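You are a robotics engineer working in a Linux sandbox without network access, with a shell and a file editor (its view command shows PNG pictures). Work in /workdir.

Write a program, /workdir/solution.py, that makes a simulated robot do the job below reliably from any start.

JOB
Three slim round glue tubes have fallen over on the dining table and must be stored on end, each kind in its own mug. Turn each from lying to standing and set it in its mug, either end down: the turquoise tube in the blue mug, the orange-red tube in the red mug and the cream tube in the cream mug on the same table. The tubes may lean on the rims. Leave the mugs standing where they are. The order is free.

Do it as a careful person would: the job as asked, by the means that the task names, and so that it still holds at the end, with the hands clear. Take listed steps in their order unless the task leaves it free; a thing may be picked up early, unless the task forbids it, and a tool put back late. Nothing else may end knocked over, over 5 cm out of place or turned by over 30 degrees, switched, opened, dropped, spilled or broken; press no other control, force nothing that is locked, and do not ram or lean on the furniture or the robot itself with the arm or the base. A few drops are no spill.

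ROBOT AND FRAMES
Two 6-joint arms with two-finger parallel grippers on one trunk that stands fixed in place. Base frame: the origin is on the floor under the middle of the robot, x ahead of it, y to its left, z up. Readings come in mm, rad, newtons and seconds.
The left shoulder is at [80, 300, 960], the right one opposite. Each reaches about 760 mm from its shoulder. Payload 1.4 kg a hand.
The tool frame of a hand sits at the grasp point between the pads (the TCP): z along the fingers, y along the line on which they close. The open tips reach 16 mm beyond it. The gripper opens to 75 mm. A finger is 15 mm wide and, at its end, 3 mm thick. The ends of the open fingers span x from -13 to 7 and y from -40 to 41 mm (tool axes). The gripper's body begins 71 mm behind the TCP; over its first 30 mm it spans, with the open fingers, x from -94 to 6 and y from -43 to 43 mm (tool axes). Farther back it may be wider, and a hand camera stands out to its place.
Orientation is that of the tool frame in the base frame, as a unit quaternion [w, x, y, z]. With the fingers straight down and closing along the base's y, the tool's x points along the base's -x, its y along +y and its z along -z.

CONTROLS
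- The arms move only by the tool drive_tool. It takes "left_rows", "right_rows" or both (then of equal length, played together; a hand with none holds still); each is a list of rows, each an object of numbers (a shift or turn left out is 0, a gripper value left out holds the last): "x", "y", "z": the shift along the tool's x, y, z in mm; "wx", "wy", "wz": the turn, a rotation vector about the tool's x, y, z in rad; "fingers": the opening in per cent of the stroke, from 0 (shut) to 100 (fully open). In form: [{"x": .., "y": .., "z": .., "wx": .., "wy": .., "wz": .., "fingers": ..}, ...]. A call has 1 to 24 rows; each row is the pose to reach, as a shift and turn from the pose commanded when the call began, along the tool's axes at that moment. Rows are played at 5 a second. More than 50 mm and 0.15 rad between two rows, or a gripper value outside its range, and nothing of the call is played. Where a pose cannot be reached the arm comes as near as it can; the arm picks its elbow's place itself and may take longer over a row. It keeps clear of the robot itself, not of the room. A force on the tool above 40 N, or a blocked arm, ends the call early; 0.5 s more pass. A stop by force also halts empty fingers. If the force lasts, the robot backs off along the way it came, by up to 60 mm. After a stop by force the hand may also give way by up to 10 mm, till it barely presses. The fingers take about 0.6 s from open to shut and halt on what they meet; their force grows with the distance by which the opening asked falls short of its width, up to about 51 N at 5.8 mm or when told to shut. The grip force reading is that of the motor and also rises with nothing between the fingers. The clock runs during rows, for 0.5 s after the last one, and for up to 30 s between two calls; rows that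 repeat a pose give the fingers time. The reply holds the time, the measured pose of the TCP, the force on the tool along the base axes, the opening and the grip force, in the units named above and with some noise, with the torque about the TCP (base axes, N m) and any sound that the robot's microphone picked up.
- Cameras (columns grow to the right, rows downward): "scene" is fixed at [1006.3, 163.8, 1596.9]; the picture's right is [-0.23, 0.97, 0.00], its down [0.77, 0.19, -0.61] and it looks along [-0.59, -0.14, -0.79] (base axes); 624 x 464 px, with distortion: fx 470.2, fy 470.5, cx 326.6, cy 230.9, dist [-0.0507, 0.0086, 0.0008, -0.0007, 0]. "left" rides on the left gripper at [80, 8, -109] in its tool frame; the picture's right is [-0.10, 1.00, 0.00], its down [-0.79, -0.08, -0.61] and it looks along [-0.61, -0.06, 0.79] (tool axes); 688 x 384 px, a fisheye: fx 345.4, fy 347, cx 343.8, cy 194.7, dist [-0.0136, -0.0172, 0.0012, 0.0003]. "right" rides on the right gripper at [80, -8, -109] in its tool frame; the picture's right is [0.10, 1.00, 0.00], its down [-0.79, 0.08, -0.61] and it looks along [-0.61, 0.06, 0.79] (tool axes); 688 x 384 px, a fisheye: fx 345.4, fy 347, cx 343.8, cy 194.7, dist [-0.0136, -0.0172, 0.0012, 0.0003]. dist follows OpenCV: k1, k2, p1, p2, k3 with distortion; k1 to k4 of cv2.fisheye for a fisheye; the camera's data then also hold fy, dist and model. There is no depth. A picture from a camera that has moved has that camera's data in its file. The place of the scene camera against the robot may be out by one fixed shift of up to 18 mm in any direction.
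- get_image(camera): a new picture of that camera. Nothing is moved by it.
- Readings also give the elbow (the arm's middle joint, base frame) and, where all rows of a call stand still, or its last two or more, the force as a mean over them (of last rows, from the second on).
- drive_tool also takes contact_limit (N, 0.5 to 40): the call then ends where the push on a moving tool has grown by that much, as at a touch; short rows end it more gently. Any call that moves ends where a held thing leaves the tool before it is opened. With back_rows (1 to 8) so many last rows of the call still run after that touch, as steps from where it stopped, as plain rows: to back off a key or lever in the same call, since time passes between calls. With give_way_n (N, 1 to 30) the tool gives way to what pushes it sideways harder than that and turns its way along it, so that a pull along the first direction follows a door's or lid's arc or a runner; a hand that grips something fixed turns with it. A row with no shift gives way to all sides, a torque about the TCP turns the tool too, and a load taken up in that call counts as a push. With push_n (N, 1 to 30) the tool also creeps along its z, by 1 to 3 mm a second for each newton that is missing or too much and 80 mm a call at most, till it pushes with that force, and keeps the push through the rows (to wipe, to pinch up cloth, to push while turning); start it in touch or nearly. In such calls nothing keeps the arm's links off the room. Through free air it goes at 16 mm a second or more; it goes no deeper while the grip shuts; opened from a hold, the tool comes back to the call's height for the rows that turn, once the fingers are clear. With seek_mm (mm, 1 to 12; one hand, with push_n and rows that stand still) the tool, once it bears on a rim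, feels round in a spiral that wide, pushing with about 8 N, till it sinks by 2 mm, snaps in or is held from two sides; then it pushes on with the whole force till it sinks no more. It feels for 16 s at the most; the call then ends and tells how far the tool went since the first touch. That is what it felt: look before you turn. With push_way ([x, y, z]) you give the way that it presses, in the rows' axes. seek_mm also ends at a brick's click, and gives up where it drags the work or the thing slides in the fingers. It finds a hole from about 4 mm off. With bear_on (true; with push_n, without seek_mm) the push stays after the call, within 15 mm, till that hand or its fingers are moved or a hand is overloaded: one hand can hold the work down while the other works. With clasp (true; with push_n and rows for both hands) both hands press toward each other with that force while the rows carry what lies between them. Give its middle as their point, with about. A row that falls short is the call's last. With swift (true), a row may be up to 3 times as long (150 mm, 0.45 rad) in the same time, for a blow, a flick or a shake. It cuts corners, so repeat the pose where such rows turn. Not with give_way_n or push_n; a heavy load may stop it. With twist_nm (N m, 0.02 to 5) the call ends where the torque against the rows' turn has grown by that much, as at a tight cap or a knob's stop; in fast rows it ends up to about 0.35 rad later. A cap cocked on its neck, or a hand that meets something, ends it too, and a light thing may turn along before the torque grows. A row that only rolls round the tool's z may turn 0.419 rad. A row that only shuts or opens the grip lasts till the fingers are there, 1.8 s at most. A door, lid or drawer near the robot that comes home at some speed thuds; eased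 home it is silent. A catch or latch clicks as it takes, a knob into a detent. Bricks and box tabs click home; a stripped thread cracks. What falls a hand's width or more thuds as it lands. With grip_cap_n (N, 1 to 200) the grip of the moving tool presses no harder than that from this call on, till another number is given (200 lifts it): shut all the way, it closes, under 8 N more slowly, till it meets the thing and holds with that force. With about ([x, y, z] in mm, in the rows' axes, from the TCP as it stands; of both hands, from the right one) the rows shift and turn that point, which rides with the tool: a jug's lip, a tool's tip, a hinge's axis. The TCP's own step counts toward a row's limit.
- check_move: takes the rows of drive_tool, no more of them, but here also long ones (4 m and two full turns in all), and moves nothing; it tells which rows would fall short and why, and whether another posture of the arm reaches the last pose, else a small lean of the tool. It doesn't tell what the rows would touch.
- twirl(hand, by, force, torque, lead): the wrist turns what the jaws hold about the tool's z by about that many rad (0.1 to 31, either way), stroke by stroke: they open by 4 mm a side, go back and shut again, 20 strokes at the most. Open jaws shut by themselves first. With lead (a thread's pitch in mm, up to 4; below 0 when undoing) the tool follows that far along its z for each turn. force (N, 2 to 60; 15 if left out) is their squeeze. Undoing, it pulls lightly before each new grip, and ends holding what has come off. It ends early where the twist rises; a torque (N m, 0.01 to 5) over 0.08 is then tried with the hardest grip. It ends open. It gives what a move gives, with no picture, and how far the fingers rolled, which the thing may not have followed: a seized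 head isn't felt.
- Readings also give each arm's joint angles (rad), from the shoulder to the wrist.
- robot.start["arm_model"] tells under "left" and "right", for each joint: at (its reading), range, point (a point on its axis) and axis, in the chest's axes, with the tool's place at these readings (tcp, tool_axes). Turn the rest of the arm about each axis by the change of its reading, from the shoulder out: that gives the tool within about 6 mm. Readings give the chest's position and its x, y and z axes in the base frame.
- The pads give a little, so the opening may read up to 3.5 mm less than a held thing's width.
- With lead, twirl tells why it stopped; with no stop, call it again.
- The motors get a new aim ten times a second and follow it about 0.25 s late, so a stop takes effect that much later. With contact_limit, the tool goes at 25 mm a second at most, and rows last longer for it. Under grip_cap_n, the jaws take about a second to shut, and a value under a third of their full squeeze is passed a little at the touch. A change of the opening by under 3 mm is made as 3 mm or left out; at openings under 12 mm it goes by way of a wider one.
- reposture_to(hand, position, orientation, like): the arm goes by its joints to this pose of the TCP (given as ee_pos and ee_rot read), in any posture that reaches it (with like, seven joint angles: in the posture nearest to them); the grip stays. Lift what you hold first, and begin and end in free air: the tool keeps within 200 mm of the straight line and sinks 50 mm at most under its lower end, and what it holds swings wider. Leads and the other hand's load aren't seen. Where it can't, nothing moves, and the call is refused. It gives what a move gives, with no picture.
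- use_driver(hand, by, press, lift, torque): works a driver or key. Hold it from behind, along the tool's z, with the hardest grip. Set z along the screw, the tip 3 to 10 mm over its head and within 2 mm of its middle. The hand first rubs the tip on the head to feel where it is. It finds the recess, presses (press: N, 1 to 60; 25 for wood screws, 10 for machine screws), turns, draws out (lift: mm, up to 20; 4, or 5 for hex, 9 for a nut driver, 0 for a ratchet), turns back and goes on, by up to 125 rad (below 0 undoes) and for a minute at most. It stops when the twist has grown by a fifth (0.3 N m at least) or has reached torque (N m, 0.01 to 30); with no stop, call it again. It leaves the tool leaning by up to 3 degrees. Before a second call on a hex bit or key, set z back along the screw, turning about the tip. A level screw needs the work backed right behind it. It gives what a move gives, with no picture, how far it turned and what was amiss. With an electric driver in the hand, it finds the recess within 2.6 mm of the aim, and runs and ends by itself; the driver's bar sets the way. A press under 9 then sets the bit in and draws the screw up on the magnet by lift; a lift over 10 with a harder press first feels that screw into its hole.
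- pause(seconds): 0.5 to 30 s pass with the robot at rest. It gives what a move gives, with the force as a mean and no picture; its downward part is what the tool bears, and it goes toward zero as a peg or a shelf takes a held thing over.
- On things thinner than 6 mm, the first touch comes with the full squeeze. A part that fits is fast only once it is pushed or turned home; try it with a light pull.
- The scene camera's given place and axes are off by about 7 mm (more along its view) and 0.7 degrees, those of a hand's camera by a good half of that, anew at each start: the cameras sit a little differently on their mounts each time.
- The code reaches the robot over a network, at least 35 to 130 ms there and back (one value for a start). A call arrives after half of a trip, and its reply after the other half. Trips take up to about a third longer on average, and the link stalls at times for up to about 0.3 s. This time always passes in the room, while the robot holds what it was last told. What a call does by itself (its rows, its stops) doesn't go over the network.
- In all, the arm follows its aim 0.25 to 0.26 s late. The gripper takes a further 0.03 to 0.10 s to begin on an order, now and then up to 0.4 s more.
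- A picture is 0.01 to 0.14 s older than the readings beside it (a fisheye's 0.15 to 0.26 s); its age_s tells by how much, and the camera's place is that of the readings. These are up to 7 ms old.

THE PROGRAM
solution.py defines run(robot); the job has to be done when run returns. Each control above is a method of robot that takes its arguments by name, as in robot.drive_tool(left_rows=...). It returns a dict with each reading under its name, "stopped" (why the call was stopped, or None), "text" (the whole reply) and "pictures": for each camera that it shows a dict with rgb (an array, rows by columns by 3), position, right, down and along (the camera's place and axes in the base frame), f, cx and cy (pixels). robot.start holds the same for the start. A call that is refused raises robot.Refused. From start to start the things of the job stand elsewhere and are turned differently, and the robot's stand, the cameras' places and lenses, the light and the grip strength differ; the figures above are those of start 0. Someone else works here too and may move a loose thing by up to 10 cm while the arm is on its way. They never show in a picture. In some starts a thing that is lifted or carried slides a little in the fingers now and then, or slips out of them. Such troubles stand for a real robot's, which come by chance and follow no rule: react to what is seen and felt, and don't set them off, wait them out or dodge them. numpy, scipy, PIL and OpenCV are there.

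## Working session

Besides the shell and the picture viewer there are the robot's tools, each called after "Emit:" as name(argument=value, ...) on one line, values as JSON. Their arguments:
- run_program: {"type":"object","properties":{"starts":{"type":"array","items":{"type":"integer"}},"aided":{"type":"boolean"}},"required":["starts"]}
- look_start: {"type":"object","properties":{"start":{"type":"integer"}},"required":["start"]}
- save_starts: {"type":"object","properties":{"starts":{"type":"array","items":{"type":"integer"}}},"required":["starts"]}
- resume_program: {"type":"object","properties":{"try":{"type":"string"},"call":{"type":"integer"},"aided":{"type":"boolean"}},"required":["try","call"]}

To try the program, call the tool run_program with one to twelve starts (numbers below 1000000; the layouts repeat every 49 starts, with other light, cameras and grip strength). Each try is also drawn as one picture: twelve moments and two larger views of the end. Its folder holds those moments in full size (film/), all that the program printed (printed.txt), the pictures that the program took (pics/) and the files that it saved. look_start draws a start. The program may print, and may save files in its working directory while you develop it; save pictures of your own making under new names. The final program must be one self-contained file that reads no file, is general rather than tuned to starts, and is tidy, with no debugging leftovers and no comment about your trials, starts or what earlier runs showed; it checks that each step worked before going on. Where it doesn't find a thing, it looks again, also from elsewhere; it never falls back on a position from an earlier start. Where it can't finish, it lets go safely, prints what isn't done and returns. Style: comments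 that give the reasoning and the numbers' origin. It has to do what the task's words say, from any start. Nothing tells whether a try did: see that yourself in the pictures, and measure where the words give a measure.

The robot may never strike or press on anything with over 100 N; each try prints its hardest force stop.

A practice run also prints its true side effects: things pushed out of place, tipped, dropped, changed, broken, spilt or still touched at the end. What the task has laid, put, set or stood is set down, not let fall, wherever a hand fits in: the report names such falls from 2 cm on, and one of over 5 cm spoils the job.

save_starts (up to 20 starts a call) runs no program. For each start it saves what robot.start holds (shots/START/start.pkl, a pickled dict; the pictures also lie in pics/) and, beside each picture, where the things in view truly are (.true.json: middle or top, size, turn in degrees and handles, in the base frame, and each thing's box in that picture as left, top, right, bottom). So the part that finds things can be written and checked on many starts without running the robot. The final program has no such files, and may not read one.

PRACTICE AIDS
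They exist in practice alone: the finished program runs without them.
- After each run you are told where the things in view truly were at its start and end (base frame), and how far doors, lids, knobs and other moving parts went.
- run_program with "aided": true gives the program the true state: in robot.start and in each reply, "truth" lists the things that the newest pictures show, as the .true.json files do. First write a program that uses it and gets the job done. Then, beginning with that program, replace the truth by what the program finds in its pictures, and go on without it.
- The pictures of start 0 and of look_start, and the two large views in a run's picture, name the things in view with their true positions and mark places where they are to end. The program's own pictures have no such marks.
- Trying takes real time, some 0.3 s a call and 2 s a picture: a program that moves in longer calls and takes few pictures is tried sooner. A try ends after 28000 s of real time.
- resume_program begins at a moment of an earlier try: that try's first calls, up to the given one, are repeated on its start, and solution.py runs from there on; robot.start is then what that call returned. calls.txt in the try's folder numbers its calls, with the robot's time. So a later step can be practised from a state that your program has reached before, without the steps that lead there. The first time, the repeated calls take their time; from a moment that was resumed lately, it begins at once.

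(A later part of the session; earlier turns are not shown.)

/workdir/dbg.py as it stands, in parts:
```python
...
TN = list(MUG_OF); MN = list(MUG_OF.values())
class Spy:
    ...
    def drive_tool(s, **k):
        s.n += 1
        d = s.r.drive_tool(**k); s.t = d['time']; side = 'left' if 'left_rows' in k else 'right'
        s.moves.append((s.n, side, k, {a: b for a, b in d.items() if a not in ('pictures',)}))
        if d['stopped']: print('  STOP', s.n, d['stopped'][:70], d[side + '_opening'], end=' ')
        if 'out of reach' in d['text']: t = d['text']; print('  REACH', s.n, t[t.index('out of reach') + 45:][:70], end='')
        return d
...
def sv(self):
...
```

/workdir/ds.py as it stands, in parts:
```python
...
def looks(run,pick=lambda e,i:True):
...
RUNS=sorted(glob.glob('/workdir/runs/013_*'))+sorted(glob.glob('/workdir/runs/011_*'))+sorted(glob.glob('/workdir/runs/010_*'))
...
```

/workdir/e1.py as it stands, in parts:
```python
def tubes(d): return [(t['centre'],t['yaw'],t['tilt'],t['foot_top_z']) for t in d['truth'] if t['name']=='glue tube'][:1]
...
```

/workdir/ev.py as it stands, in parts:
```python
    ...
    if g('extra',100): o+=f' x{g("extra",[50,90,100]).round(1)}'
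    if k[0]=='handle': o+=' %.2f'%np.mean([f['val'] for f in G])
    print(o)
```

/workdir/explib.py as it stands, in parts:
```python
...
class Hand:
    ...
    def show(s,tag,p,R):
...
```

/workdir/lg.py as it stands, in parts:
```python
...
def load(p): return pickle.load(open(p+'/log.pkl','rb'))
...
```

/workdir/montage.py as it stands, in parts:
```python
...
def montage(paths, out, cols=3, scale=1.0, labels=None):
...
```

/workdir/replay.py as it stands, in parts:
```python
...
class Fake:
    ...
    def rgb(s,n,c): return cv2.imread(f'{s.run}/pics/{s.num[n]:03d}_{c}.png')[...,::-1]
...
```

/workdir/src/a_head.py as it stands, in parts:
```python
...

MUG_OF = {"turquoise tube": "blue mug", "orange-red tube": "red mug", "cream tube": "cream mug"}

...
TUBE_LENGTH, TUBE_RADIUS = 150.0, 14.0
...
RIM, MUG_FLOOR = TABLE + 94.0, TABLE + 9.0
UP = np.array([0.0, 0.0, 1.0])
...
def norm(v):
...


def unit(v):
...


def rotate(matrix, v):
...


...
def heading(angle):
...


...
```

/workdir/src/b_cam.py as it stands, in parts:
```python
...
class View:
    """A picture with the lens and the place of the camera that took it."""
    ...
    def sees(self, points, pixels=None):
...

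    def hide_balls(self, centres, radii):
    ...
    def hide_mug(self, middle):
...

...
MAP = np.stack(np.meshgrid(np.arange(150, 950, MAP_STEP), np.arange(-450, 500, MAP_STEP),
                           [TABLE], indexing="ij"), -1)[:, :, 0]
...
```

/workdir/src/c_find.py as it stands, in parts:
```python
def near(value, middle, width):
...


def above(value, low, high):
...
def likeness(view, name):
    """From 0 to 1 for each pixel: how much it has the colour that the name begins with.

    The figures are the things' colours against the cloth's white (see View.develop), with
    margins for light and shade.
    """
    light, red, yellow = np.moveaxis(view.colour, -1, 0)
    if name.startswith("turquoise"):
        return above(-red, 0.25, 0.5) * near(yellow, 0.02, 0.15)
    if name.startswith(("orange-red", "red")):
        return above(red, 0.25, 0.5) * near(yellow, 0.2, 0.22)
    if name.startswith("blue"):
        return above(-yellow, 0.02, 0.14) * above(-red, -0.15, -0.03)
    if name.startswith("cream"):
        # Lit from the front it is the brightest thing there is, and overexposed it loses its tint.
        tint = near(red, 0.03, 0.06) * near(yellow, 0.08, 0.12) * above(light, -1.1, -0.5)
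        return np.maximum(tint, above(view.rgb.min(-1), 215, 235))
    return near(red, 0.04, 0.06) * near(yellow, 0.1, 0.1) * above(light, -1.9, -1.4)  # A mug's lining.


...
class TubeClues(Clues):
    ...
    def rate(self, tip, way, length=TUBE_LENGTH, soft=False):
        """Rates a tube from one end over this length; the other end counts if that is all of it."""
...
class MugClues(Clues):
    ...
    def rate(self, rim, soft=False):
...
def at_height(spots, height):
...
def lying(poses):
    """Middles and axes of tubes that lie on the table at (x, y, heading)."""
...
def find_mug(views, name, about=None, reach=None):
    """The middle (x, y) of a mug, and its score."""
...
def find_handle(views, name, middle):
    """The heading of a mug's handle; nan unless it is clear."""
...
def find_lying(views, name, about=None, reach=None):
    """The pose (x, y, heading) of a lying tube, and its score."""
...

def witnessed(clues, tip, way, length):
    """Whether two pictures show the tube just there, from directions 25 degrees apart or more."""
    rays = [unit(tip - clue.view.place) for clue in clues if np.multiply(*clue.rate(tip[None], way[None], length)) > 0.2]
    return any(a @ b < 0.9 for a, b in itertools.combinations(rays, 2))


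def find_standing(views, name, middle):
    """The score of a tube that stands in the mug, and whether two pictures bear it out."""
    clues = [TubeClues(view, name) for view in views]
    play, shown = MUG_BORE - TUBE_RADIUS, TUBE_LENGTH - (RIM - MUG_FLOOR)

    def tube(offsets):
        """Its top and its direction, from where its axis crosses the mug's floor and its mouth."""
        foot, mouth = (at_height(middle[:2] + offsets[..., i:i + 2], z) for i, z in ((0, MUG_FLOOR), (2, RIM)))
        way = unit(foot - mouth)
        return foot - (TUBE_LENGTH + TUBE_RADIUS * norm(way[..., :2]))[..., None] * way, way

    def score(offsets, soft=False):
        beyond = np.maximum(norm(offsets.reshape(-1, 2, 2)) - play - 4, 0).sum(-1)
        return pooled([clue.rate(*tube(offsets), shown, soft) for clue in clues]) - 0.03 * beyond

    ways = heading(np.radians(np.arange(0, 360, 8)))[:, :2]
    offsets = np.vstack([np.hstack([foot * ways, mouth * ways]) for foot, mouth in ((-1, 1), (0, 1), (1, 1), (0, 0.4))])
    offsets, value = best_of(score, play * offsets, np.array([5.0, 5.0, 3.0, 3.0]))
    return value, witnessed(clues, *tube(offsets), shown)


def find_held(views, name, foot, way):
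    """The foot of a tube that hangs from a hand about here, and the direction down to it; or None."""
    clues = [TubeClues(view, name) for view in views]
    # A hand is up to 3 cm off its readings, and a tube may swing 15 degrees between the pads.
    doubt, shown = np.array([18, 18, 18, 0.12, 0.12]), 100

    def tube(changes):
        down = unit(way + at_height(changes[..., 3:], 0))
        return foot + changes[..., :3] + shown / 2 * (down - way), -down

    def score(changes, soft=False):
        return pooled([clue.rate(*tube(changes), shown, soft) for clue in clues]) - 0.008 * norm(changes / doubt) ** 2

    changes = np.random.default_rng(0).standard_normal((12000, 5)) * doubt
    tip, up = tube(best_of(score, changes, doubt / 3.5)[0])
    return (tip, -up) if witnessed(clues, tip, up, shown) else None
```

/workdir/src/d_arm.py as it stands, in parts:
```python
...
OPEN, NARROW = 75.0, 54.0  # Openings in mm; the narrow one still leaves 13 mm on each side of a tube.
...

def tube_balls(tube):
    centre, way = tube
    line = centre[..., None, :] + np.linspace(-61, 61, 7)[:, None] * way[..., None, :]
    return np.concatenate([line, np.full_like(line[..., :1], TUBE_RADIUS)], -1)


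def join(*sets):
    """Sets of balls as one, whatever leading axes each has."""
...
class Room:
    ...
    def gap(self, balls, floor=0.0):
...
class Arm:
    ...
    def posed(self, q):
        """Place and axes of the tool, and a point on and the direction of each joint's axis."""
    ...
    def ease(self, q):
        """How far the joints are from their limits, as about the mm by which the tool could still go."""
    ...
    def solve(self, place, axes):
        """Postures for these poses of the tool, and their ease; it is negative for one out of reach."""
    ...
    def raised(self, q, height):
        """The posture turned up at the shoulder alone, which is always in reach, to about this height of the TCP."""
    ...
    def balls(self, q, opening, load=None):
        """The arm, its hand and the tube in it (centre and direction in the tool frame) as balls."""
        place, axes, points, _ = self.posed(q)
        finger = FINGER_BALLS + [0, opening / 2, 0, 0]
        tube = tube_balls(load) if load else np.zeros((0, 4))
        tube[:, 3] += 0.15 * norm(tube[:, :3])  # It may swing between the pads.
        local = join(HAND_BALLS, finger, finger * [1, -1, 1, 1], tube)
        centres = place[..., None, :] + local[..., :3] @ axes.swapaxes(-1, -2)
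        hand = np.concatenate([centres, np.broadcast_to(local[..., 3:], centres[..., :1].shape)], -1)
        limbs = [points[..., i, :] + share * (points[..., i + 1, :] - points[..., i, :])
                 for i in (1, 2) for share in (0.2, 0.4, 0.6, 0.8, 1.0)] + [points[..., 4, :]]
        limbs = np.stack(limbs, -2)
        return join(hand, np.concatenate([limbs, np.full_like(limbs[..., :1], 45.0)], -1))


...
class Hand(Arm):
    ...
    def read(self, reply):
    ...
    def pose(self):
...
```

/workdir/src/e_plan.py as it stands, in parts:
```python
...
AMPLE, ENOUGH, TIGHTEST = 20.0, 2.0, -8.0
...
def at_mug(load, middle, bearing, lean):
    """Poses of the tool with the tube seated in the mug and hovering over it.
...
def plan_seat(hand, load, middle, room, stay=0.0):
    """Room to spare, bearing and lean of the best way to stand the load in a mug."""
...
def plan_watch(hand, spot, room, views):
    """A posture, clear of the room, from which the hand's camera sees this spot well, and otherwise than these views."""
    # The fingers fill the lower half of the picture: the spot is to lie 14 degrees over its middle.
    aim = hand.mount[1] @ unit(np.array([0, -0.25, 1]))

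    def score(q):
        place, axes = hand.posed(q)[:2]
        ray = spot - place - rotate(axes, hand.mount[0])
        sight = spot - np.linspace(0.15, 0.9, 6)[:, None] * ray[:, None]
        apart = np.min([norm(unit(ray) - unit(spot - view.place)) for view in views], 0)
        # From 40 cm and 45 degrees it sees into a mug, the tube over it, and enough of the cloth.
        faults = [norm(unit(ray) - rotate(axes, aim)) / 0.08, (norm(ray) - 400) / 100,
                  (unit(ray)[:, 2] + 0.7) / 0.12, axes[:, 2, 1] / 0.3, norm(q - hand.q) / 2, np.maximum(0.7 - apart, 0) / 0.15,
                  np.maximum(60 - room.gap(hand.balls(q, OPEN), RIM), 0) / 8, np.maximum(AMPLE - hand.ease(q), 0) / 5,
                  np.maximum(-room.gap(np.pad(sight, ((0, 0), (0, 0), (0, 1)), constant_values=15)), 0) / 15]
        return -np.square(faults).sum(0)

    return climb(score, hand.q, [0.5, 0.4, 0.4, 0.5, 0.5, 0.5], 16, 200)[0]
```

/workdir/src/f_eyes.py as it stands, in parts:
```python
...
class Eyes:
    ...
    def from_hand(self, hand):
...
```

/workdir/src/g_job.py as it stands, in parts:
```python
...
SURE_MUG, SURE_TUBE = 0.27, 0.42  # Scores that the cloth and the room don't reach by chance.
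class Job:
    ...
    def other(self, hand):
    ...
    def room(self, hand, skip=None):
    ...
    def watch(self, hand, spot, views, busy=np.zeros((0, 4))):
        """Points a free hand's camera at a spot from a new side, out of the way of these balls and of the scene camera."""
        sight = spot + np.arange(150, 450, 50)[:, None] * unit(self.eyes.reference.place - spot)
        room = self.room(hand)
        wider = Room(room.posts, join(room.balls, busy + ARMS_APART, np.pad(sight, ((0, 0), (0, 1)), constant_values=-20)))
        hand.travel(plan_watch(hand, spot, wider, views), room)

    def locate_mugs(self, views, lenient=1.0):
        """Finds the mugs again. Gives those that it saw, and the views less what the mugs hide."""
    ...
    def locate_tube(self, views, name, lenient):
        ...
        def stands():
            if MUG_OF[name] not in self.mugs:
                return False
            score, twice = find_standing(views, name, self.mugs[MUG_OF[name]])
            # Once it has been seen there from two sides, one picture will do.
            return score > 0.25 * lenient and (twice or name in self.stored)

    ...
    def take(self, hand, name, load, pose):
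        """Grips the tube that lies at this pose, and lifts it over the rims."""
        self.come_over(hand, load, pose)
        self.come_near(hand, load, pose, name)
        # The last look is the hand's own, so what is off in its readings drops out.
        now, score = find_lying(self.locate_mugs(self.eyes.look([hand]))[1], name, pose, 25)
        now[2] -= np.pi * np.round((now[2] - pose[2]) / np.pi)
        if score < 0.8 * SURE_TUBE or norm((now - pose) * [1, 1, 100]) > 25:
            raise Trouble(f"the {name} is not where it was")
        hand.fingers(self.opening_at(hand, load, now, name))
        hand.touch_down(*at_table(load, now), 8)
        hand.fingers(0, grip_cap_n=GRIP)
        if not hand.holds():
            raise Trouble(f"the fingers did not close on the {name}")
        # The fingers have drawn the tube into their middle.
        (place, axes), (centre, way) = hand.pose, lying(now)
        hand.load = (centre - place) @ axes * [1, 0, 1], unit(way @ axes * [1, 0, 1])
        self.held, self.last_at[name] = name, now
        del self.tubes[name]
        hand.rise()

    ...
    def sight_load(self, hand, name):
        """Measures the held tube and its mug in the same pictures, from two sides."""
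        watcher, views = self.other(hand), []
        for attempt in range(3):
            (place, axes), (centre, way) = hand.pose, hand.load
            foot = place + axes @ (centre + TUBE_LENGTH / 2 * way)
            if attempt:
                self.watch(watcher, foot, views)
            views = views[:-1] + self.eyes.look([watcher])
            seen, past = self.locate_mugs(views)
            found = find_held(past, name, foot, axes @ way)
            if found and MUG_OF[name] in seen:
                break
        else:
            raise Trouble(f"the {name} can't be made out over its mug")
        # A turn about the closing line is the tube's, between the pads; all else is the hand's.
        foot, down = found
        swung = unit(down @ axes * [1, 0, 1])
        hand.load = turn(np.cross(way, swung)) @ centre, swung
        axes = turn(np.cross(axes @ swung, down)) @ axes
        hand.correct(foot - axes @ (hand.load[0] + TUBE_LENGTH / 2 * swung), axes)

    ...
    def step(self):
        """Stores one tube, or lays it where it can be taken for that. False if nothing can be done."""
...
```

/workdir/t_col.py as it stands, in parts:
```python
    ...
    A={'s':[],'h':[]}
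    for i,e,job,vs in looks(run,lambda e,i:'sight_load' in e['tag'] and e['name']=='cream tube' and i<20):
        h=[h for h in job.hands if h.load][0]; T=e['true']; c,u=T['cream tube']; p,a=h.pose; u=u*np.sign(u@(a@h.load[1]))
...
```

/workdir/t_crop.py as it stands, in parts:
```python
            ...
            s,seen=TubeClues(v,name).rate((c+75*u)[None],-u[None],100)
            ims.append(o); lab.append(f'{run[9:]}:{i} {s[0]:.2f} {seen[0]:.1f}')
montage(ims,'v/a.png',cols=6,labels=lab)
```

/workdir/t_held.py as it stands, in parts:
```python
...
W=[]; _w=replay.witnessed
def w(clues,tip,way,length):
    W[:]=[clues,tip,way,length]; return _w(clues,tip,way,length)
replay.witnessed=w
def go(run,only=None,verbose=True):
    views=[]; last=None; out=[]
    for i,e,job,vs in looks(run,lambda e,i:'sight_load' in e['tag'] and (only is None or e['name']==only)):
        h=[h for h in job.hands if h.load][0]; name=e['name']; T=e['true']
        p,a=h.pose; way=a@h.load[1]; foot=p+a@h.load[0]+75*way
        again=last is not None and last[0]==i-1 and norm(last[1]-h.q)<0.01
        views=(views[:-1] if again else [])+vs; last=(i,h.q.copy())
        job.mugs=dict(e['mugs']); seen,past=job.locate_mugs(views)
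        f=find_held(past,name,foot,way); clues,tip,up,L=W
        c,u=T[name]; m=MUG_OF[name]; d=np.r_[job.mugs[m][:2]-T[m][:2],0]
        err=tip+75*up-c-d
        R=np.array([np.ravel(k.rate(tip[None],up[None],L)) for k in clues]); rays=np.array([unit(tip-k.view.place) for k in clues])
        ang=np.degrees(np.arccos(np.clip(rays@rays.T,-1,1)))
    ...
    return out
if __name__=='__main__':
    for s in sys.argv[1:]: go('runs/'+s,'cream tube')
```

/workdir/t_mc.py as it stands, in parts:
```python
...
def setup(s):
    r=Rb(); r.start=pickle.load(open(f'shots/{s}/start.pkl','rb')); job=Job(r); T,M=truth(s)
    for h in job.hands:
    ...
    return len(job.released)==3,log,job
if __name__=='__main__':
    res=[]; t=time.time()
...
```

```bash
cd /workdir && export OMP_NUM_THREADS=1 OPENBLAS_NUM_THREADS=1; cat > t_watch.py <<'EOF'
# how well the watcher's planned views show the hovering tube and its mug
from t_mc import *
import t_mc, replay
def sim(s):
    job,edge=setup(s); st=pickle.load(open(f'shots/{s}/start.pkl','rb')); job.eyes.reference=View(st['pictures']['scene']); out=[]
    job.eyes.shoot=lambda cam:View(st['pictures'][cam])
    for h in job.hands: h.travel=(lambda h:lambda goal,room:setattr(h,'q',goal))(h)
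    home=[h.q.copy() for h in job.hands]
    def take(hand,name,load,pose): job.held=name; hand.load=load; del job.tubes[name]
    def lay(hand,pose): job.tubes[job.held]=pose; hand.load=None
    def stand(hand,name):
        middle=job.mugs[MUG_OF[name]]; w=job.other(hand); spare,bearing,lean=plan_seat(hand,hand.load,middle,job.room(hand))
        seated,hov,axes=at_mug(hand.load,middle,bearing,lean); hand.q=hand.raised(hand.solve(hov,axes)[0],hov[2]+35); hand.opening=27
        p,a=hand.pose; way=a@hand.load[1]; foot=p+a@hand.load[0]+75*way; views=[job.eyes.reference]; rec=[]
        for k in range(3):
            if k: job.watch(w,foot,views)
            v=job.eyes.from_hand(w); ray=unit(foot-v.place)
            tube=v.sees(foot-np.linspace(0,100,11)[:,None]*way).mean(); rim=v.sees(at_height(middle,RIM)+39*heading(np.linspace(0,6,12))).mean()
            M=MAP[::5,::5].reshape(-1,3); M=M[(edge(M[:,:2])>0)&(M[:,0]<860)&(M[:,0]>170)&(abs(M[:,1])<450)]; cloth=(v.sees(M)&(unit(v.place-M)[:,2]>0.35)).sum()/100
            rec.append([tube,rim,cloth,np.degrees(np.arccos(max(ray@unit(foot-o.place) for o in views))),norm(foot-v.place),np.degrees(np.arcsin(-ray[2])),abs(w.pose[1][2,1]),spare]); views.append(v)
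        out.append((s,name,np.array(rec))); job.released.add(name); hand.load=None; hand.opening=75
        for h,q in zip(job.hands,home): h.q=q.copy()
    job.take,job.lay,job.stand=take,lay,stand
    for _ in range(8):
        if not job.step(): break
    return out
if __name__=='__main__':
    if sys.argv[1]=='ev':
        R=pickle.load(open('w0.pkl','rb'))+pickle.load(open('w1.pkl','rb')); np.set_printoptions(precision=2)
        for n in TN:
            A=np.array([r[2] for r in R if r[1]==n])
            for k in range(3): print(n[:4],k,' '.join(f'{l} '+'/'.join(f'%.{d}f'%x for x in np.percentile(A[:,k,j],[0,15,50]+[100]*(j>3))) for j,(l,d) in enumerate([('tube',1),('rim',1),('cloth',0),('apart',0),('dist',0),('elev',0),('roll',1),('spare',0)]) if k==0 or j<7))
    else: pickle.dump([r for s in range(int(sys.argv[1]),49,4) for r in sim(s)],open(f'w{sys.argv[1]}.pkl','wb'))
EOF
cat > w.sh <<'EOF'
export OMP_NUM_THREADS=1 OPENBLAS_NUM_THREADS=1
python t_watch.py 0 & python t_watch.py 1; wait; python t_watch.py ev
EOF
time sh w.sh
```

```text
turq 0 tube 1.0/1.0/1.0 rim 1.0/1.0/1.0 cloth 19/21/22 apart 38/44/63 dist 368/370/375/492 elev 26/28/31/35 roll 0.1/0.2/0.3/0.5 spare 19/20/20/20
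turq 1 tube 0.8/0.9/1.0 rim 1.0/1.0/1.0 cloth 17/20/22 apart 37/37/38 dist 465/468/473/494 elev 31/31/34/35 roll 0.0/0.0/0.0/0.1
turq 2 tube 0.9/1.0/1.0 rim 1.0/1.0/1.0 cloth 15/19/22 apart 18/19/19 dist 456/471/475/493 elev 31/32/34/35 roll 0.0/0.0/0.1/0.2
oran 0 tube 0.9/1.0/1.0 rim 1.0/1.0/1.0 cloth 20/28/31 apart 36/61/81 dist 375/450/531/584 elev 23/24/28/37 roll 0.0/0.0/0.0/0.8 spare 20/20/20/20
oran 1 tube 0.6/0.9/1.0 rim 1.0/1.0/1.0 cloth 16/19/25 apart 28/32/35 dist 420/444/461/550 elev 31/32/33/42 roll 0.0/0.1/0.3/0.6
oran 2 tube 0.5/0.7/1.0 rim 1.0/1.0/1.0 cloth 12/22/27 apart 16/17/19 dist 452/460/473/576 elev 23/34/35/55 roll 0.0/0.1/0.2/0.7
crea 0 tube 0.5/0.9/1.0 rim 1.0/1.0/1.0 cloth 13/15/17 apart 29/38/55 dist 382/387/421/597 elev 22/28/37/44 roll 0.4/0.6/0.7/0.8 spare 16/19/20/20
crea 1 tube 0.3/0.6/0.9 rim 0.8/1.0/1.0 cloth 7/7/14 apart 28/29/34 dist 493/503/523/656 elev 20/25/30/48 roll 0.0/0.0/0.1/0.8
crea 2 tube 0.9/1.0/1.0 rim 1.0/1.0/1.0 cloth 5/6/10 apart 14/19/21 dist 491/499/509/536 elev 19/22/24/44 roll 0.1/0.1/0.2/0.8
real	0m46.316s
user	1m30.204s
sys	0m0.883s
```

```bash
cd /workdir && export OMP_NUM_THREADS=1 OPENBLAS_NUM_THREADS=1; cat > t3.py <<'EOF'
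from ds import *
import time
out=[]
def ang(a,b,per): return np.degrees((a-b+per/2)%per-per/2)
ONLY=sys.argv[2:] 
for run in RUNS[int(sys.argv[1])::2]:
    L=pickle.load(open(run+'/log.pkl','rb'))['log']; sv=[i for i,e in enumerate(L) if 'survey' in e['tag'] and len(e['hands'])==2]
    for i,e,job,vs in looks(run,lambda e,i:i in (sv[0],sv[len(sv)//2],sv[-1])):
        T=e['true']; M={}
        def rec(kind,name,val,err,false,t,extra=0): out.append(dict(run=run[14:],i=i,kind=kind,name=name,val=val,err=err,false=false,t=t,extra=extra))
        for tn,name in MUG_OF.items():
            c=T[name]
            if ONLY and tn[:4] not in ONLY: M[name]=find_mug(vs,name,c,20)[0]; continue
            t=time.time(); p,val=find_mug(vs,name); t=time.time()-t; M[name]=p
            ws=[copy.copy(v) for v in vs]
            for w in ws: w.hide_balls(np.r_[c[:2],820][None]+40*unit(w.place-np.r_[c[:2],820]),np.array([60.]))
            rec('mug' if T[tn][0][2]<780 else 'mugfull',name,val,norm(p-c[:2]),find_mug(ws,name)[1],t)
            t=time.time(); h=find_handle(vs,name,p); rec('handle',name,float(np.isfinite(h)),0 if np.isnan(h) else abs(ang(h,c[2],2*np.pi)),0,time.time()-t)
        for v in vs:
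            for m in MN: v.hide_mug(M[m])
        for name in TN:
            if ONLY and name[:4] not in ONLY: continue
            c,u=T[name]; t=time.time(); val,two=find_standing(vs,name,M[MUG_OF[name]]); t=time.time()-t
            if c[2]>780: rec('stand',name,val,0,0,t); rec('handle2',name,float(two),0,0,t)
            else: rec('nostand',name,0,0,val,t,float(two and val>0.25))
            ws=[copy.copy(v) for v in vs]
            if c[2]<780:
                t=time.time(); p,val=find_lying(vs,name); t=time.time()-t
                b=tube_balls((c,u))
                for w in ws: w.hide_balls(b[:,:3]+10*unit(w.place-b[:,:3]),b[:,3]+10)
                rec('lie',name,val,norm(p[:2]-c[:2]),find_lying(ws,name)[1],t,abs(ang(p[2],np.arctan2(u[1],u[0]),np.pi)))
            else:
                for w in ws: w.hide_balls(at_height(M[MUG_OF[name]][None],RIM+20),np.array([55.]))
                rec('nolie',name,0,0,find_lying(ws,name)[1],t)
pickle.dump(out,open(f'ev{sys.argv[1]}.pkl','wb'))
EOF
sed -i "s/if k\[0\]=='handle'/if k[0][:6]=='handle'/" ev.py
time (python t3.py 0 & python t3.py 1; wait); python ev.py
```

```text
handle  blue m  72 t0.0 val[0. 1. 1.] 013_start26:0 err[ 2.  7. 12.] 010_start14:22 0.97
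handle  cream   72 t0.1 val[0. 0. 1.] 013_start15:21 err[ 0.  6. 11.] 011_start7:0 0.57
handle  red mu  72 t0.0 val[0. 0. 1.] 010_start21:10 err[1. 2. 4.] 013_start15:0 0.82
handle2 cream   40 t0.3 val[0. 0. 1.] 013_start22:14 err[0. 0. 0.] 013_start15:46 0.80
handle2 orange  26 t0.2 val[0. 1. 1.] 010_start34:26 err[0. 0. 0.] 013_start15:46 0.92
handle2 turquo  30 t0.2 val[1. 1. 1.] 013_start15:46 err[0. 0. 0.] 013_start15:46 1.00
lie     cream   32 t1.7 val[0.39 0.46 0.53] 010_start46:0 err[3. 6. 7.] 013_start23:0 false[0.27 0.4  0.45] 011_start33:0 x[0.3 0.6 0.8]
lie     orange  46 t0.9 val[0.56 0.61 0.66] 013_start26:0 err[3. 5. 7.] 010_start21:10 false[0.29 0.34 0.38] 013_start23:13 x[0.4 0.7 1.2]
lie     turquo  42 t0.3 val[0.59 0.61 0.67] 013_start15:21 err[3. 5. 7.] 010_start21:0 false[0.17 0.23 0.26] 010_start18:0 x[0.4 1.  1.2]
mug     blue m  42 t0.3 val[0.34 0.44 0.53] 013_start15:21 err[4. 6. 7.] 011_start13:14 false[0.05 0.07 0.08] 010_start46:10
mug     cream   32 t1.0 val[0.19 0.28 0.43] 013_start15:21 err[ 5.  6. 10.] 013_start23:0 false[0.13 0.23 0.24] 013_start26:65
mug     red mu  46 t0.6 val[0.35 0.37 0.49] 010_start13:9 err[3. 6. 7.] 010_start21:0 false[0.11 0.15 0.19] 011_start8:10
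mugfull blue m  30 t0.3 val[0.18 0.21 0.3 ] 013_start15:46 err[4. 6. 7.] 010_start34:26 false[0.05 0.07 0.08] 010_start46:22
mugfull cream   40 t1.0 val[0.23 0.33 0.43] 013_start15:46 err[ 4.  7. 10.] 013_start23:13 false[0.13 0.21 0.22] 013_start25:35
mugfull red mu  26 t0.6 val[0.15 0.16 0.29] 010_start33:25 err[4. 6. 7.] 010_start47:25 false[0.11 0.14 0.17] 011_start8:23
nolie   cream   40 t0.3 false[0.26 0.3  0.33] 013_start20:16
nolie   orange  26 t0.2 false[0.24 0.29 0.32] 011_start8:23
nolie   turquo  30 t0.2 false[-1. -1. -1.] 013_start15:46
nostand cream   32 t0.3 false[0.14 0.19 0.27] 010_start6:0
nostand orange  46 t0.2 false[-0.02  0.    0.01] 010_start6:0
nostand turquo  42 t0.2 false[-0.04 -0.01 -0.  ] 010_start21:10
stand   cream   40 t0.3 val[0.25 0.27 0.34] 011_start8:23 err[0. 0. 0.] 013_start15:46
stand   orange  26 t0.2 val[0.32 0.34 0.45] 010_start13:18 err[0. 0. 0.] 013_start15:46
stand   turquo  30 t0.2 val[0.37 0.42 0.53] 013_start15:46 err[0. 0. 0.] 013_start15:46
real	5m34.842s
user	10m23.250s
sys	0m17.375s
```

```bash
cd /workdir && export OMP_NUM_THREADS=1 OPENBLAS_NUM_THREADS=1; cat > ed.py <<'EOF'
def sub(path, a, b):
    s=open(path).read(); assert s.count(a)==1,(path,a,s.count(a))
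    open(path,'w').write(s.replace(a,b))
EOF
python - <<'EOF'
from ed import sub
sub('src/c_find.py','''        # Lit from the front it is the brightest thing there is, and overexposed it loses its tint.
        tint = near(red, 0.03, 0.06) * near(yellow, 0.08, 0.12) * above(light, -1.1, -0.5)
''','''        # In shade it takes on the warm light thrown back by the room. Lit from the front it
        # is the brightest thing there is, and overexposed it loses its tint.
        shade = np.clip(-light, -0.3, 0.6)
        tint = near(red, 0.025 + 0.09 * shade, 0.06) * near(yellow, 0.07 + 0.11 * shade, 0.11) * above(light, -1.2, -0.6)
''')
EOF
time (python t3.py 0 crea & python t3.py 1 crea; wait); python ev.py
```

```text
handle  cream   72 t0.1 val[0. 0. 1.] 013_start15:46 err[ 2.  9. 11.] 010_start33:0 0.78
handle2 cream   40 t0.3 val[0. 1. 1.] 013_start22:14 err[0. 0. 0.] 013_start15:46 0.93
lie     cream   32 t1.7 val[0.39 0.53 0.56] 010_start46:0 err[3. 6. 7.] 013_start23:0 false[0.26 0.39 0.43] 011_start33:0 x[0.3 0.7 1.2]
mug     cream   32 t1.0 val[0.33 0.34 0.49] 013_start26:39 err[ 5.  6. 10.] 013_start23:0 false[0.13 0.23 0.25] 013_start26:65
mugfull cream   40 t1.0 val[0.34 0.39 0.45] 011_start7:28 err[ 4.  6. 10.] 013_start23:13 false[0.13 0.21 0.22] 013_start25:35
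nolie   cream   40 t0.3 false[0.27 0.31 0.33] 013_start23:26
nostand cream   32 t0.3 false[0.14 0.18 0.21] 010_start33:0
stand   cream   40 t0.3 val[0.27 0.34 0.4 ] 011_start8:23 err[0. 0. 0.] 013_start15:46
real	3m22.078s
user	6m17.163s
sys	0m13.277s
```

```bash
cd /workdir && export OMP_NUM_THREADS=1 OPENBLAS_NUM_THREADS=1; grep -n "shade" src/c_find.py | head; python - <<'EOF'
from ed import sub
sub('src/e_plan.py','''    # The fingers fill the lower half of the picture: the spot is to lie 14 degrees over its middle.
    aim = hand.mount[1] @ unit(np.array([0, -0.25, 1]))

    def score(q):
        place, axes = hand.posed(q)[:2]
        ray = spot - place - rotate(axes, hand.mount[0])
        sight = spot - np.linspace(0.15, 0.9, 6)[:, None] * ray[:, None]
        apart = np.min([norm(unit(ray) - unit(spot - view.place)) for view in views], 0)
        # From 40 cm and 45 degrees it sees into a mug, the tube over it, and enough of the cloth.
        faults = [norm(unit(ray) - rotate(axes, aim)) / 0.08, (norm(ray) - 400) / 100,
                  (unit(ray)[:, 2] + 0.7) / 0.12, axes[:, 2, 1] / 0.3, norm(q - hand.q) / 2, np.maximum(0.7 - apart, 0) / 0.15,
                  np.maximum(60 - room.gap(hand.balls(q, OPEN), RIM), 0) / 8, np.maximum(AMPLE - hand.ease(q), 0) / 5,
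                  np.maximum(-room.gap(np.pad(sight, ((0, 0), (0, 0), (0, 1)), constant_values=15)), 0) / 15]
        return -np.square(faults).sum(0)
''','''    def lack(value, least):
        return np.maximum(least - value, 0)

    def score(q):
        place, axes = hand.posed(q)[:2]
        ray = spot - place - rotate(axes, hand.mount[0])
        # From 5 cm under the spot to 12 cm over it, all is to show between the fingertips and the
        # picture's top, which lie 0.1 and 0.52 rad over its middle.
        ends = unit(ray[:, None] + np.array([[-50], [120]]) * UP) @ axes @ hand.mount[1]
        framing = lack(0.12, np.abs(ends[..., 1] + 0.31)).sum(-1) / 0.03 + np.abs(ends[..., 0]).mean(-1) / 0.2
        sight = spot - np.linspace(0.15, 0.9, 6)[:, None] * ray[:, None]
        apart = np.min([norm(unit(ray) - unit(spot - view.place)) for view in views], 0)
        # Each fault is divided by what may pass. From 40 cm and 45 degrees, held level, the camera
        # sees into a mug, the tube over it, and enough of the cloth.
        faults = [framing, (norm(ray) - 400) / 100, (unit(ray)[:, 2] + 0.7) / 0.12, axes[:, 2, 1] / 0.3,
                  lack(apart, 0.7) / 0.15, lack(room.gap(as_balls(sight, 15)), 0) / 15, norm(q - hand.q) / 2,
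                  lack(room.gap(hand.balls(q, OPEN), RIM), 60) / 8, lack(hand.ease(q), AMPLE) / 5]
        return -np.square(faults).sum(0)
''')
sub('src/d_arm.py','''def tube_balls(tube):
    centre, way = tube
    line = centre[..., None, :] + np.linspace(-61, 61, 7)[:, None] * way[..., None, :]
    return np.concatenate([line, np.full_like(line[..., :1], TUBE_RADIUS)], -1)
''','''def as_balls(centres, radius):
    return np.concatenate([centres, np.full_like(centres[..., :1], radius)], -1)


def tube_balls(tube):
    centre, way = tube
    return as_balls(centre[..., None, :] + np.linspace(-61, 61, 7)[:, None] * way[..., None, :], TUBE_RADIUS)
''')
sub('src/d_arm.py','''        limbs = np.stack(limbs, -2)
        return join(hand, np.concatenate([limbs, np.full_like(limbs[..., :1], 45.0)], -1))
''','''        return join(hand, as_balls(np.stack(limbs, -2), 45.0))
''')
sub('src/g_job.py','''np.pad(sight, ((0, 0), (0, 1)), constant_values=-20)))''','''as_balls(sight, -20)))''')
sub('src/c_find.py','''def witnessed(clues, tip, way, length):
    """Whether two pictures show the tube just there, from directions 25 degrees apart or more."""
    rays = [unit(tip - clue.view.place) for clue in clues if np.multiply(*clue.rate(tip[None], way[None], length)) > 0.2]
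    return any(a @ b < 0.9 for a, b in itertools.combinations(rays, 2))
''','''def witnessed(clues, tip, way, length, lenient):
    """Whether two pictures show the tube just there, from directions some 25 degrees apart or more."""
    rays = [unit(tip - clue.view.place) for clue in clues
            if np.multiply(*clue.rate(tip[None], way[None], length)) > 0.2 * lenient]
    return any(norm(a - b) > 0.44 * lenient for a, b in itertools.combinations(rays, 2))
''')
sub('src/c_find.py','def find_standing(views, name, middle):','def find_standing(views, name, middle, lenient=1.0):')
sub('src/c_find.py','witnessed(clues, *tube(offsets), shown)','witnessed(clues, *tube(offsets), shown, lenient)')
sub('src/c_find.py','def find_held(views, name, foot, way):','def find_held(views, name, foot, way, lenient=1.0):')
sub('src/c_find.py','witnessed(clues, tip, up, shown)','witnessed(clues, tip, up, shown, lenient)')
sub('src/g_job.py','find_standing(views, name, self.mugs[MUG_OF[name]])','find_standing(views, name, self.mugs[MUG_OF[name]], lenient)')
sub('src/g_job.py','''            seen, past = self.locate_mugs(views)
            found = find_held(past, name, foot, axes @ way)
''','''            lenient = 1 - 0.2 * attempt  # The more pictures agree, the less each has to show.
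            seen, past = self.locate_mugs(views, (2 + lenient) / 3)
            found = find_held(past, name, foot, axes @ way, lenient)
''')
sub('t_held.py','''def w(clues,tip,way,length):
    W[:]=[clues,tip,way,length]; return _w(clues,tip,way,length)''','''def w(clues,tip,way,length,l):
    W[:]=[clues,tip,way,length]; return _w(clues,tip,way,length,l)''')
sub('t_held.py','f=find_held(past,name,foot,way);','f=find_held(past,name,foot,way,1-0.2*(len(views)-2));')
sub('t_held.py',"for s in sys.argv[1:]: go('runs/'+s,'cream tube')","O=[o for run in RUNS[int(sys.argv[1]):14:2] for o in go(run,None,False)]; print(len(O),np.percentile([o[5] for o in O if o[3]],[50,90,100]))")
EOF
sh w.sh; (python t_held.py 0 > o1.txt 2>&1 & python t_held.py 1; wait); cat o1.txt
```

```text
15:    margins for light and shade.
25:        # In shade it takes on the warm light thrown back by the room. Lit from the front it
27:        shade = np.clip(-light, -0.3, 0.6)
28:        tint = near(red, 0.025 + 0.09 * shade, 0.06) * near(yellow, 0.07 + 0.11 * shade, 0.11) * above(light, -1.2, -0.6)
turq 0 tube 0.7/0.7/0.9 rim 1.0/1.0/1.0 cloth 17/19/21 apart 33/41/61 dist 395/400/408/499 elev 28/33/37/42 roll 0.3/0.4/0.4/0.5 spare 19/20/20/20
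turq 1 tube 0.6/0.6/0.6 rim 0.8/1.0/1.0 cloth 18/22/25 apart 38/43/46 dist 519/534/546/571 elev 38/39/40/42 roll 0.0/0.0/0.1/0.3
turq 2 tube 0.8/0.8/0.9 rim 1.0/1.0/1.0 cloth 20/27/33 apart 19/23/24 dist 498/511/518/597 elev 34/37/44/50 roll 0.3/0.3/0.5/0.6
oran 0 tube 0.9/0.9/1.0 rim 1.0/1.0/1.0 cloth 15/20/24 apart 25/53/78 dist 393/452/527/641 elev 20/24/28/42 roll 0.0/0.1/0.4/0.7 spare 20/20/20/20
oran 1 tube 0.6/0.6/0.9 rim 0.9/1.0/1.0 cloth 10/17/26 apart 23/32/36 dist 444/473/517/583 elev 32/35/41/45 roll 0.0/0.0/0.2/0.6
oran 2 tube 0.6/0.9/0.9 rim 1.0/1.0/1.0 cloth 14/20/28 apart 18/22/30 dist 482/504/526/575 elev 33/37/43/50 roll 0.0/0.0/0.3/0.6
crea 0 tube 0.5/0.8/1.0 rim 1.0/1.0/1.0 cloth 8/16/17 apart 35/39/57 dist 383/389/427/514 elev 19/27/36/44 roll 0.4/0.5/0.7/0.8 spare 16/19/20/20
crea 1 tube 0.3/0.6/0.6 rim 0.8/0.8/1.0 cloth 15/26/30 apart 24/27/34 dist 490/533/553/673 elev 28/36/39/46 roll 0.1/0.3/0.4/0.8
crea 2 tube 0.7/0.8/0.9 rim 1.0/1.0/1.0 cloth 5/9/25 apart 14/17/20 dist 498/505/512/574 elev 23/28/44/51 roll 0.3/0.4/0.6/0.7
013_start23 22 oran NO mug err [ 2. -5. -0.] 0.50/1.0 0.33/0.3 ang [87.] prior [ 8.  8. -6.]
013_start25 26 turq NO mug err [ 0. -0.  2.] 0.80/1.0 0.23/0.8 ang [58.] prior [-2.  1. -0.]
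/011_start8 4 crea NO mug err [ 1. -2. -5.] 0.17/0.4 0.48/0.9 ang [37.] prior [ 1. -1.  1.]
55 [1.9 5.1 7.2]
013_start26 7 crea NO mug err [ 2. -5. -3.] 0.11/0.2 0.49/0.7 ang [74.] prior [ 22.  11. -13.]
013_start26 8 crea NO mug err [-2.  4. -0.] 0.18/0.2 0.60/1.0 0.23/0.5 ang [38. 75. 93.] prior [ 18.   7. -16.]
013_start26 14 crea NO mug err [ 4. -4. -8.] 0.51/0.5 0.36/0.5 ang [74.] prior [21.  0. -7.]
013_start26 15 crea NO mug err [ 3. -0.  0.] 0.38/0.4 0.65/1.0 0.24/0.4 ang [38. 75. 93.] prior [ 24.  -7. -15.]
013_start26 21 crea NO mug err [ 2. -2. -9.] 0.07/0.2 0.47/0.7 ang [76.] prior [ 15.   9. -11.]
013_start26 28 crea NO mug err [ 8. -5. -2.] 0.11/0.2 0.46/0.7 ang [77.] prior [ 16.   7. -18.]
013_start26 29 crea NO mug err [-2.  8. -2.] 0.10/0.1 0.64/1.0 0.15/0.5 ang [39. 77. 94.] prior [ 12.   4. -20.]
013_start26 35 crea NO mug err [  5.  -7. -12.] 0.09/0.2 0.49/0.9 ang [76.] prior [12.  5. -7.]
013_start26 36 crea ok mug err [-4.  0. -8.] 0.04/0.1 0.37/0.5 0.47/0.7 ang [39. 77. 74.] prior [ 10.   7. -12.]
013_start26 42 crea NO mug err [ 6. -9. 10.] 0.00/0.0 0.48/0.7 ang [78.] prior [ 11.  16. -29.]
011_start13 11 crea NO mug err [  7. -22.  18.] 0.26/0.6 0.63/1.0 ang [82.] prior [ -8.  13. -13.]
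66 [2.8 6.2 9.2]
```

```bash
cd /workdir && export OMP_NUM_THREADS=1 OPENBLAS_NUM_THREADS=1; python - <<'EOF'
from ds import *
np.set_printoptions(precision=2)
for run in RUNS[:10]:
    first=True; o=[]
    for i,e,job,vs in looks(run,lambda e,i:'sight_load' in e['tag'] and e['name']=='cream tube' and i<10):
        if not first: break
        first=False
        h=[h for h in job.hands if h.load][0]; w=job.other(h); p,a=h.pose; way=a@h.load[1]; foot=p+a@h.load[0]+75*way; v=vs[0]
        spot=at_height(e['mugs']['cream mug'],RIM+20)
        P=np.array([spot,foot,foot-100*way]); d=unit(P-v.place)@v.axes
        o,k,_=e['before'][job.hands.index(w)]; w.offset,w.skew=o,k; pp,aa=w.pose; d0=unit(spot-pp-aa@w.mount[0])@(aa@w.mount[1])
        print(run[-7:],'planned',d0[:2],'spot',d[0,:2],'foot',d[1,:2],'top',d[2,:2],'seen',v.sees(foot-np.linspace(0,100,11)[:,None]*way).mean().round(1),'dist',norm(spot-v.place).round(),'roll',aa[2,1].round(2))
EOF
```

```text
start15 planned [-0.   -0.26] spot [-0.   -0.23] foot [ 0.08 -0.14] top [0.19 0.06] seen 0.9 dist 458.0 roll 0.44
start16 planned [ 0.03 -0.24] spot [ 0.05 -0.27] foot [ 0.17 -0.29] top [ 0.38 -0.3 ] seen 0.8 dist 448.0 roll 0.7
start19 planned [-0.   -0.26] spot [ 0.02 -0.24] foot [ 0.12 -0.17] top [ 0.26 -0.01] seen 0.6 dist 483.0 roll 0.61
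start20 planned [ 0.01 -0.25] spot [ 0.   -0.22] foot [ 0.11 -0.22] top [ 0.32 -0.22] seen 1.0 dist 482.0 roll 0.81
start24 planned [ 0.02 -0.27] spot [ 0.02 -0.27] foot [ 0.07 -0.18] top [0.14 0.01] seen 1.0 dist 505.0 roll 0.36
start25 planned [ 0.02 -0.25] spot [ 0.05 -0.28] foot [ 0.17 -0.28] top [ 0.41 -0.22] seen 0.8 dist 412.0 roll 0.73
start26 planned [ 0.02 -0.23] spot [ 0.03 -0.21] foot [ 0.13 -0.2 ] top [ 0.36 -0.14] seen 0.5 dist 422.0 roll 0.72
start27 planned [ 0.02 -0.25] spot [-0.01 -0.24] foot [ 0.06 -0.26] top [ 0.27 -0.22] seen 1.0 dist 446.0 roll 0.73
```

```bash
cd /workdir && export OMP_NUM_THREADS=1 OPENBLAS_NUM_THREADS=1; python - <<'EOF'
from ed import sub
sub('src/e_plan.py','''    def lack(value, least):
        return np.maximum(least - value, 0)

''','''    # The spot is to show midway between the fingertips and the picture's top, 7 and 32 degrees over its middle.
    aim = hand.mount[1] @ unit(np.array([0, -0.35, 1]))

    def lack(value, least):
        return np.maximum(least - value, 0)

''')
sub('src/e_plan.py','''        # From 5 cm under the spot to 12 cm over it, all is to show between the fingertips and the
        # picture's top, which lie 0.1 and 0.52 rad over its middle.
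        ends = unit(ray[:, None] + np.array([[-50], [120]]) * UP) @ axes @ hand.mount[1]
        framing = lack(0.12, np.abs(ends[..., 1] + 0.31)).sum(-1) / 0.03 + np.abs(ends[..., 0]).mean(-1) / 0.2
''','')
sub('src/e_plan.py','''        faults = [framing, (norm(ray) - 400) / 100, (unit(ray)[:, 2] + 0.7) / 0.12, axes[:, 2, 1] / 0.3,
                  lack(apart, 0.7) / 0.15, lack(room.gap(as_balls(sight, 15)), 0) / 15, norm(q - hand.q) / 2,
''','''        faults = [norm(unit(ray) - rotate(axes, aim)) / 0.06, (norm(ray) - 400) / 100,
                  (unit(ray)[:, 2] + 0.65) / 0.15, axes[:, 2, 1] / 0.35, norm(q - hand.q) / 2,
                  lack(apart, 0.7) / 0.15, lack(room.gap(as_balls(sight, 15)), 0) / 15,
''')
sub('src/e_plan.py','From 40 cm and 45 degrees','From 40 cm and 40 degrees')
EOF
sh w.sh
```

```text
turq 0 tube 1.0/1.0/1.0 rim 1.0/1.0/1.0 cloth 15/18/21 apart 39/44/64 dist 366/369/374/484 elev 21/24/28/33 roll 0.1/0.1/0.2/0.4 spare 19/20/20/20
turq 1 tube 0.9/0.9/1.0 rim 1.0/1.0/1.0 cloth 10/14/18 apart 38/39/39 dist 484/489/491/513 elev 31/32/35/36 roll 0.0/0.0/0.0/0.2
turq 2 tube 1.0/1.0/1.0 rim 1.0/1.0/1.0 cloth 10/14/18 apart 19/19/20 dist 460/478/487/489 elev 28/31/33/35 roll 0.0/0.0/0.0/0.1
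oran 0 tube 0.9/1.0/1.0 rim 1.0/1.0/1.0 cloth 12/19/28 apart 36/63/79 dist 365/435/521/584 elev 10/18/23/34 roll 0.0/0.0/0.1/0.8 spare 20/20/20/20
oran 1 tube 0.9/0.9/1.0 rim 1.0/1.0/1.0 cloth 6/14/20 apart 29/34/36 dist 427/442/472/536 elev 24/29/31/37 roll 0.0/0.0/0.2/0.5
oran 2 tube 0.8/0.9/1.0 rim 1.0/1.0/1.0 cloth 8/16/22 apart 16/18/21 dist 446/467/481/501 elev 22/28/34/45 roll 0.0/0.1/0.1/0.6
crea 0 tube 0.8/0.9/1.0 rim 1.0/1.0/1.0 cloth 10/13/14 apart 39/41/61 dist 383/399/426/594 elev 15/18/22/34 roll 0.3/0.4/0.5/0.9 spare 16/19/20/20
crea 1 tube 0.6/0.7/0.9 rim 1.0/1.0/1.0 cloth 1/2/4 apart 31/36/38 dist 489/493/505/570 elev 22/23/25/44 roll 0.0/0.0/0.0/0.7
crea 2 tube 0.8/1.0/1.0 rim 1.0/1.0/1.0 cloth 0/2/5 apart 18/19/19 dist 488/492/502/516 elev 18/20/24/30 roll 0.0/0.1/0.1/0.3
```

```bash
cd /workdir && export OMP_NUM_THREADS=1 OPENBLAS_NUM_THREADS=1; cat > t_take.py <<'EOF'
from ds import *
def ang(a,b,per): return np.degrees((a-b+per/2)%per-per/2)
S={n:[] for n in TN}
for run in RUNS[int(sys.argv[1]):14:2]:
    for i,e,job,vs in looks(run,lambda e,i:e['tag'][-1]=='take' or (e['tag'][-1]=='g' and False)):
        name=e['name']; T=e['true']; c,u=T[name]; pose=e['tubes'][name]; past=job.locate_mugs(vs)[1]
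        now,score=find_lying(past,name,pose,25); moved=norm(c[:2]-pose[:2])
        cs,ws=lying(now[None]); per=[np.ravel(TubeClues(v,name).rate(cs-75*ws,ws)) for v in past]
        if moved<15: S[name].append(score)
        if moved>15 or score<0.45: print(run[-7:],i,name[:4],'moved %.0f score %.2f'%(moved,score),'shift',(now-pose)[:2].round(),ang(now[2],pose[2],np.pi).round(1),' '.join('%.2f/%.1f'%tuple(p) for p in per),flush=True)
print({n:np.percentile(S[n],[0,10,50]).round(2).tolist() for n in S})
EOF
(python t_take.py 0 > o1.txt 2>&1 & python t_take.py 1; wait); cat o1.txt
```

```text
start16 2 crea moved 67 score 0.14 shift [14.  1.] -62.5 0.18/1.0 0.09/0.6
start16 5 crea moved 6 score 0.42 shift [1. 1.] -0.7 0.56/0.7 0.36/0.7
start20 18 oran moved 81 score -1.00 shift [-348.   50.] -0.4 0.00/0.0 0.00/0.0
start23 2 crea moved 7 score 0.43 shift [1. 1.] 0.1 0.52/0.8 0.43/0.8
start23 6 crea moved 5 score 0.30 shift [-1. -0.] -0.3 0.34/0.6 0.32/0.8
start23 9 crea moved 5 score 0.31 shift [0. 1.] -0.1 0.43/0.6 0.28/0.7
start25 10 crea moved 5 score 0.37 shift [ 1. -1.] -0.1 0.45/0.8 0.23/0.4
_start8 9 turq moved 60 score -1.00 shift [-327.  170.] -0.6 0.00/0.0 0.00/0.0
{'turquoise tube': [0.48, 0.5, 0.55], 'orange-red tube': [0.46, 0.48, 0.52], 'cream tube': [0.3, 0.32, 0.49]}
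start22 2 crea moved 72 score 0.16 shift [ 22. -11.] 42.3 0.20/1.0 -0.01/0.4
start26 6 crea moved 2 score 0.41 shift [-1. -1.] -0.0 0.51/0.7 0.00/0.0
start26 13 crea moved 13 score 0.41 shift [1. 8.] 3.7 0.48/0.8 0.00/0.0
_start7 2 crea moved 76 score 0.18 shift [24. 10.] -43.1 0.18/1.0 0.19/1.0
{'turquoise tube': [0.51, 0.51, 0.54], 'orange-red tube': [0.53, 0.54, 0.55], 'cream tube': [0.41, 0.47, 0.51]}
```

```bash
cd /workdir && export OMP_NUM_THREADS=1 OPENBLAS_NUM_THREADS=1; python - <<'EOF'
from ed import sub
sub('src/e_plan.py','np.array([0, -0.35, 1])','np.array([0, -0.3, 1])')
sub('src/e_plan.py','(unit(ray)[:, 2] + 0.65) / 0.15, axes[:, 2, 1] / 0.35','(unit(ray)[:, 2] + 0.7) / 0.11, axes[:, 2, 1] / 0.35')
sub('src/e_plan.py','From 40 cm and 40 degrees','From 40 cm and 45 degrees')
sub('src/g_job.py','score < 0.8 * SURE_TUBE','score < 0.6 * SURE_TUBE')
EOF
sh w.sh; cat > t_lk.py <<'EOF'
from ds import *
from montage import montage
ims=[];lab=[]
for arg in sys.argv[2:]:
    run,idx=arg.split(':'); idx=[int(x) for x in idx.split(',')]
    for i,e,job,vs in looks('runs/'+run,lambda e,i:i in idx):
        for v in vs:
            im=np.clip(v.rgb[...,::-1]*(0.6+0.4*(v.depth[...,None]>4000)),0,255).astype(np.uint8)
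            ims+=[im,np.repeat((likeness(v,sys.argv[1])*255).astype(np.uint8)[...,None],3,-1)]; lab+=[f'{run[9:]}:{i}','']
montage(ims,'v/a.png',cols=4,labels=lab,scale=0.7)
EOF
python t_lk.py cream 013_start23:6 010_start46:0
```

```text
turq 0 tube 0.7/0.9/1.0 rim 1.0/1.0/1.0 cloth 17/20/22 apart 37/43/61 dist 364/367/371/485 elev 28/31/34/36 roll 0.2/0.2/0.3/0.6 spare 19/20/20/20
turq 1 tube 0.9/0.9/0.9 rim 1.0/1.0/1.0 cloth 13/17/20 apart 36/37/38 dist 464/468/475/494 elev 31/32/35/36 roll 0.0/0.0/0.0/0.2
turq 2 tube 0.9/1.0/1.0 rim 1.0/1.0/1.0 cloth 14/18/20 apart 18/19/19 dist 458/471/475/493 elev 31/33/35/37 roll 0.1/0.1/0.1/0.3
oran 0 tube 0.9/0.9/1.0 rim 1.0/1.0/1.0 cloth 20/27/31 apart 36/57/81 dist 371/450/530/587 elev 21/26/29/37 roll 0.0/0.1/0.1/0.8 spare 20/20/20/20
oran 1 tube 0.7/0.9/0.9 rim 1.0/1.0/1.0 cloth 14/19/26 apart 26/32/35 dist 430/447/465/551 elev 33/34/36/43 roll 0.0/0.2/0.4/0.6
oran 2 tube 0.8/0.9/0.9 rim 1.0/1.0/1.0 cloth 12/21/25 apart 17/18/19 dist 458/461/489/564 elev 25/34/37/56 roll 0.0/0.0/0.2/0.6
crea 0 tube 0.5/0.9/1.0 rim 1.0/1.0/1.0 cloth 13/15/16 apart 29/36/55 dist 377/383/406/600 elev 25/32/37/45 roll 0.6/0.7/0.7/0.8 spare 16/19/20/20
crea 1 tube 0.4/0.6/0.7 rim 0.8/1.0/1.0 cloth 5/15/26 apart 24/26/31 dist 480/503/551/662 elev 28/30/42/47 roll 0.0/0.3/0.6/0.8
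crea 2 tube 0.7/0.9/1.0 rim 1.0/1.0/1.0 cloth 4/7/10 apart 13/18/22 dist 490/495/505/536 elev 21/24/26/46 roll 0.1/0.2/0.3/0.8
```

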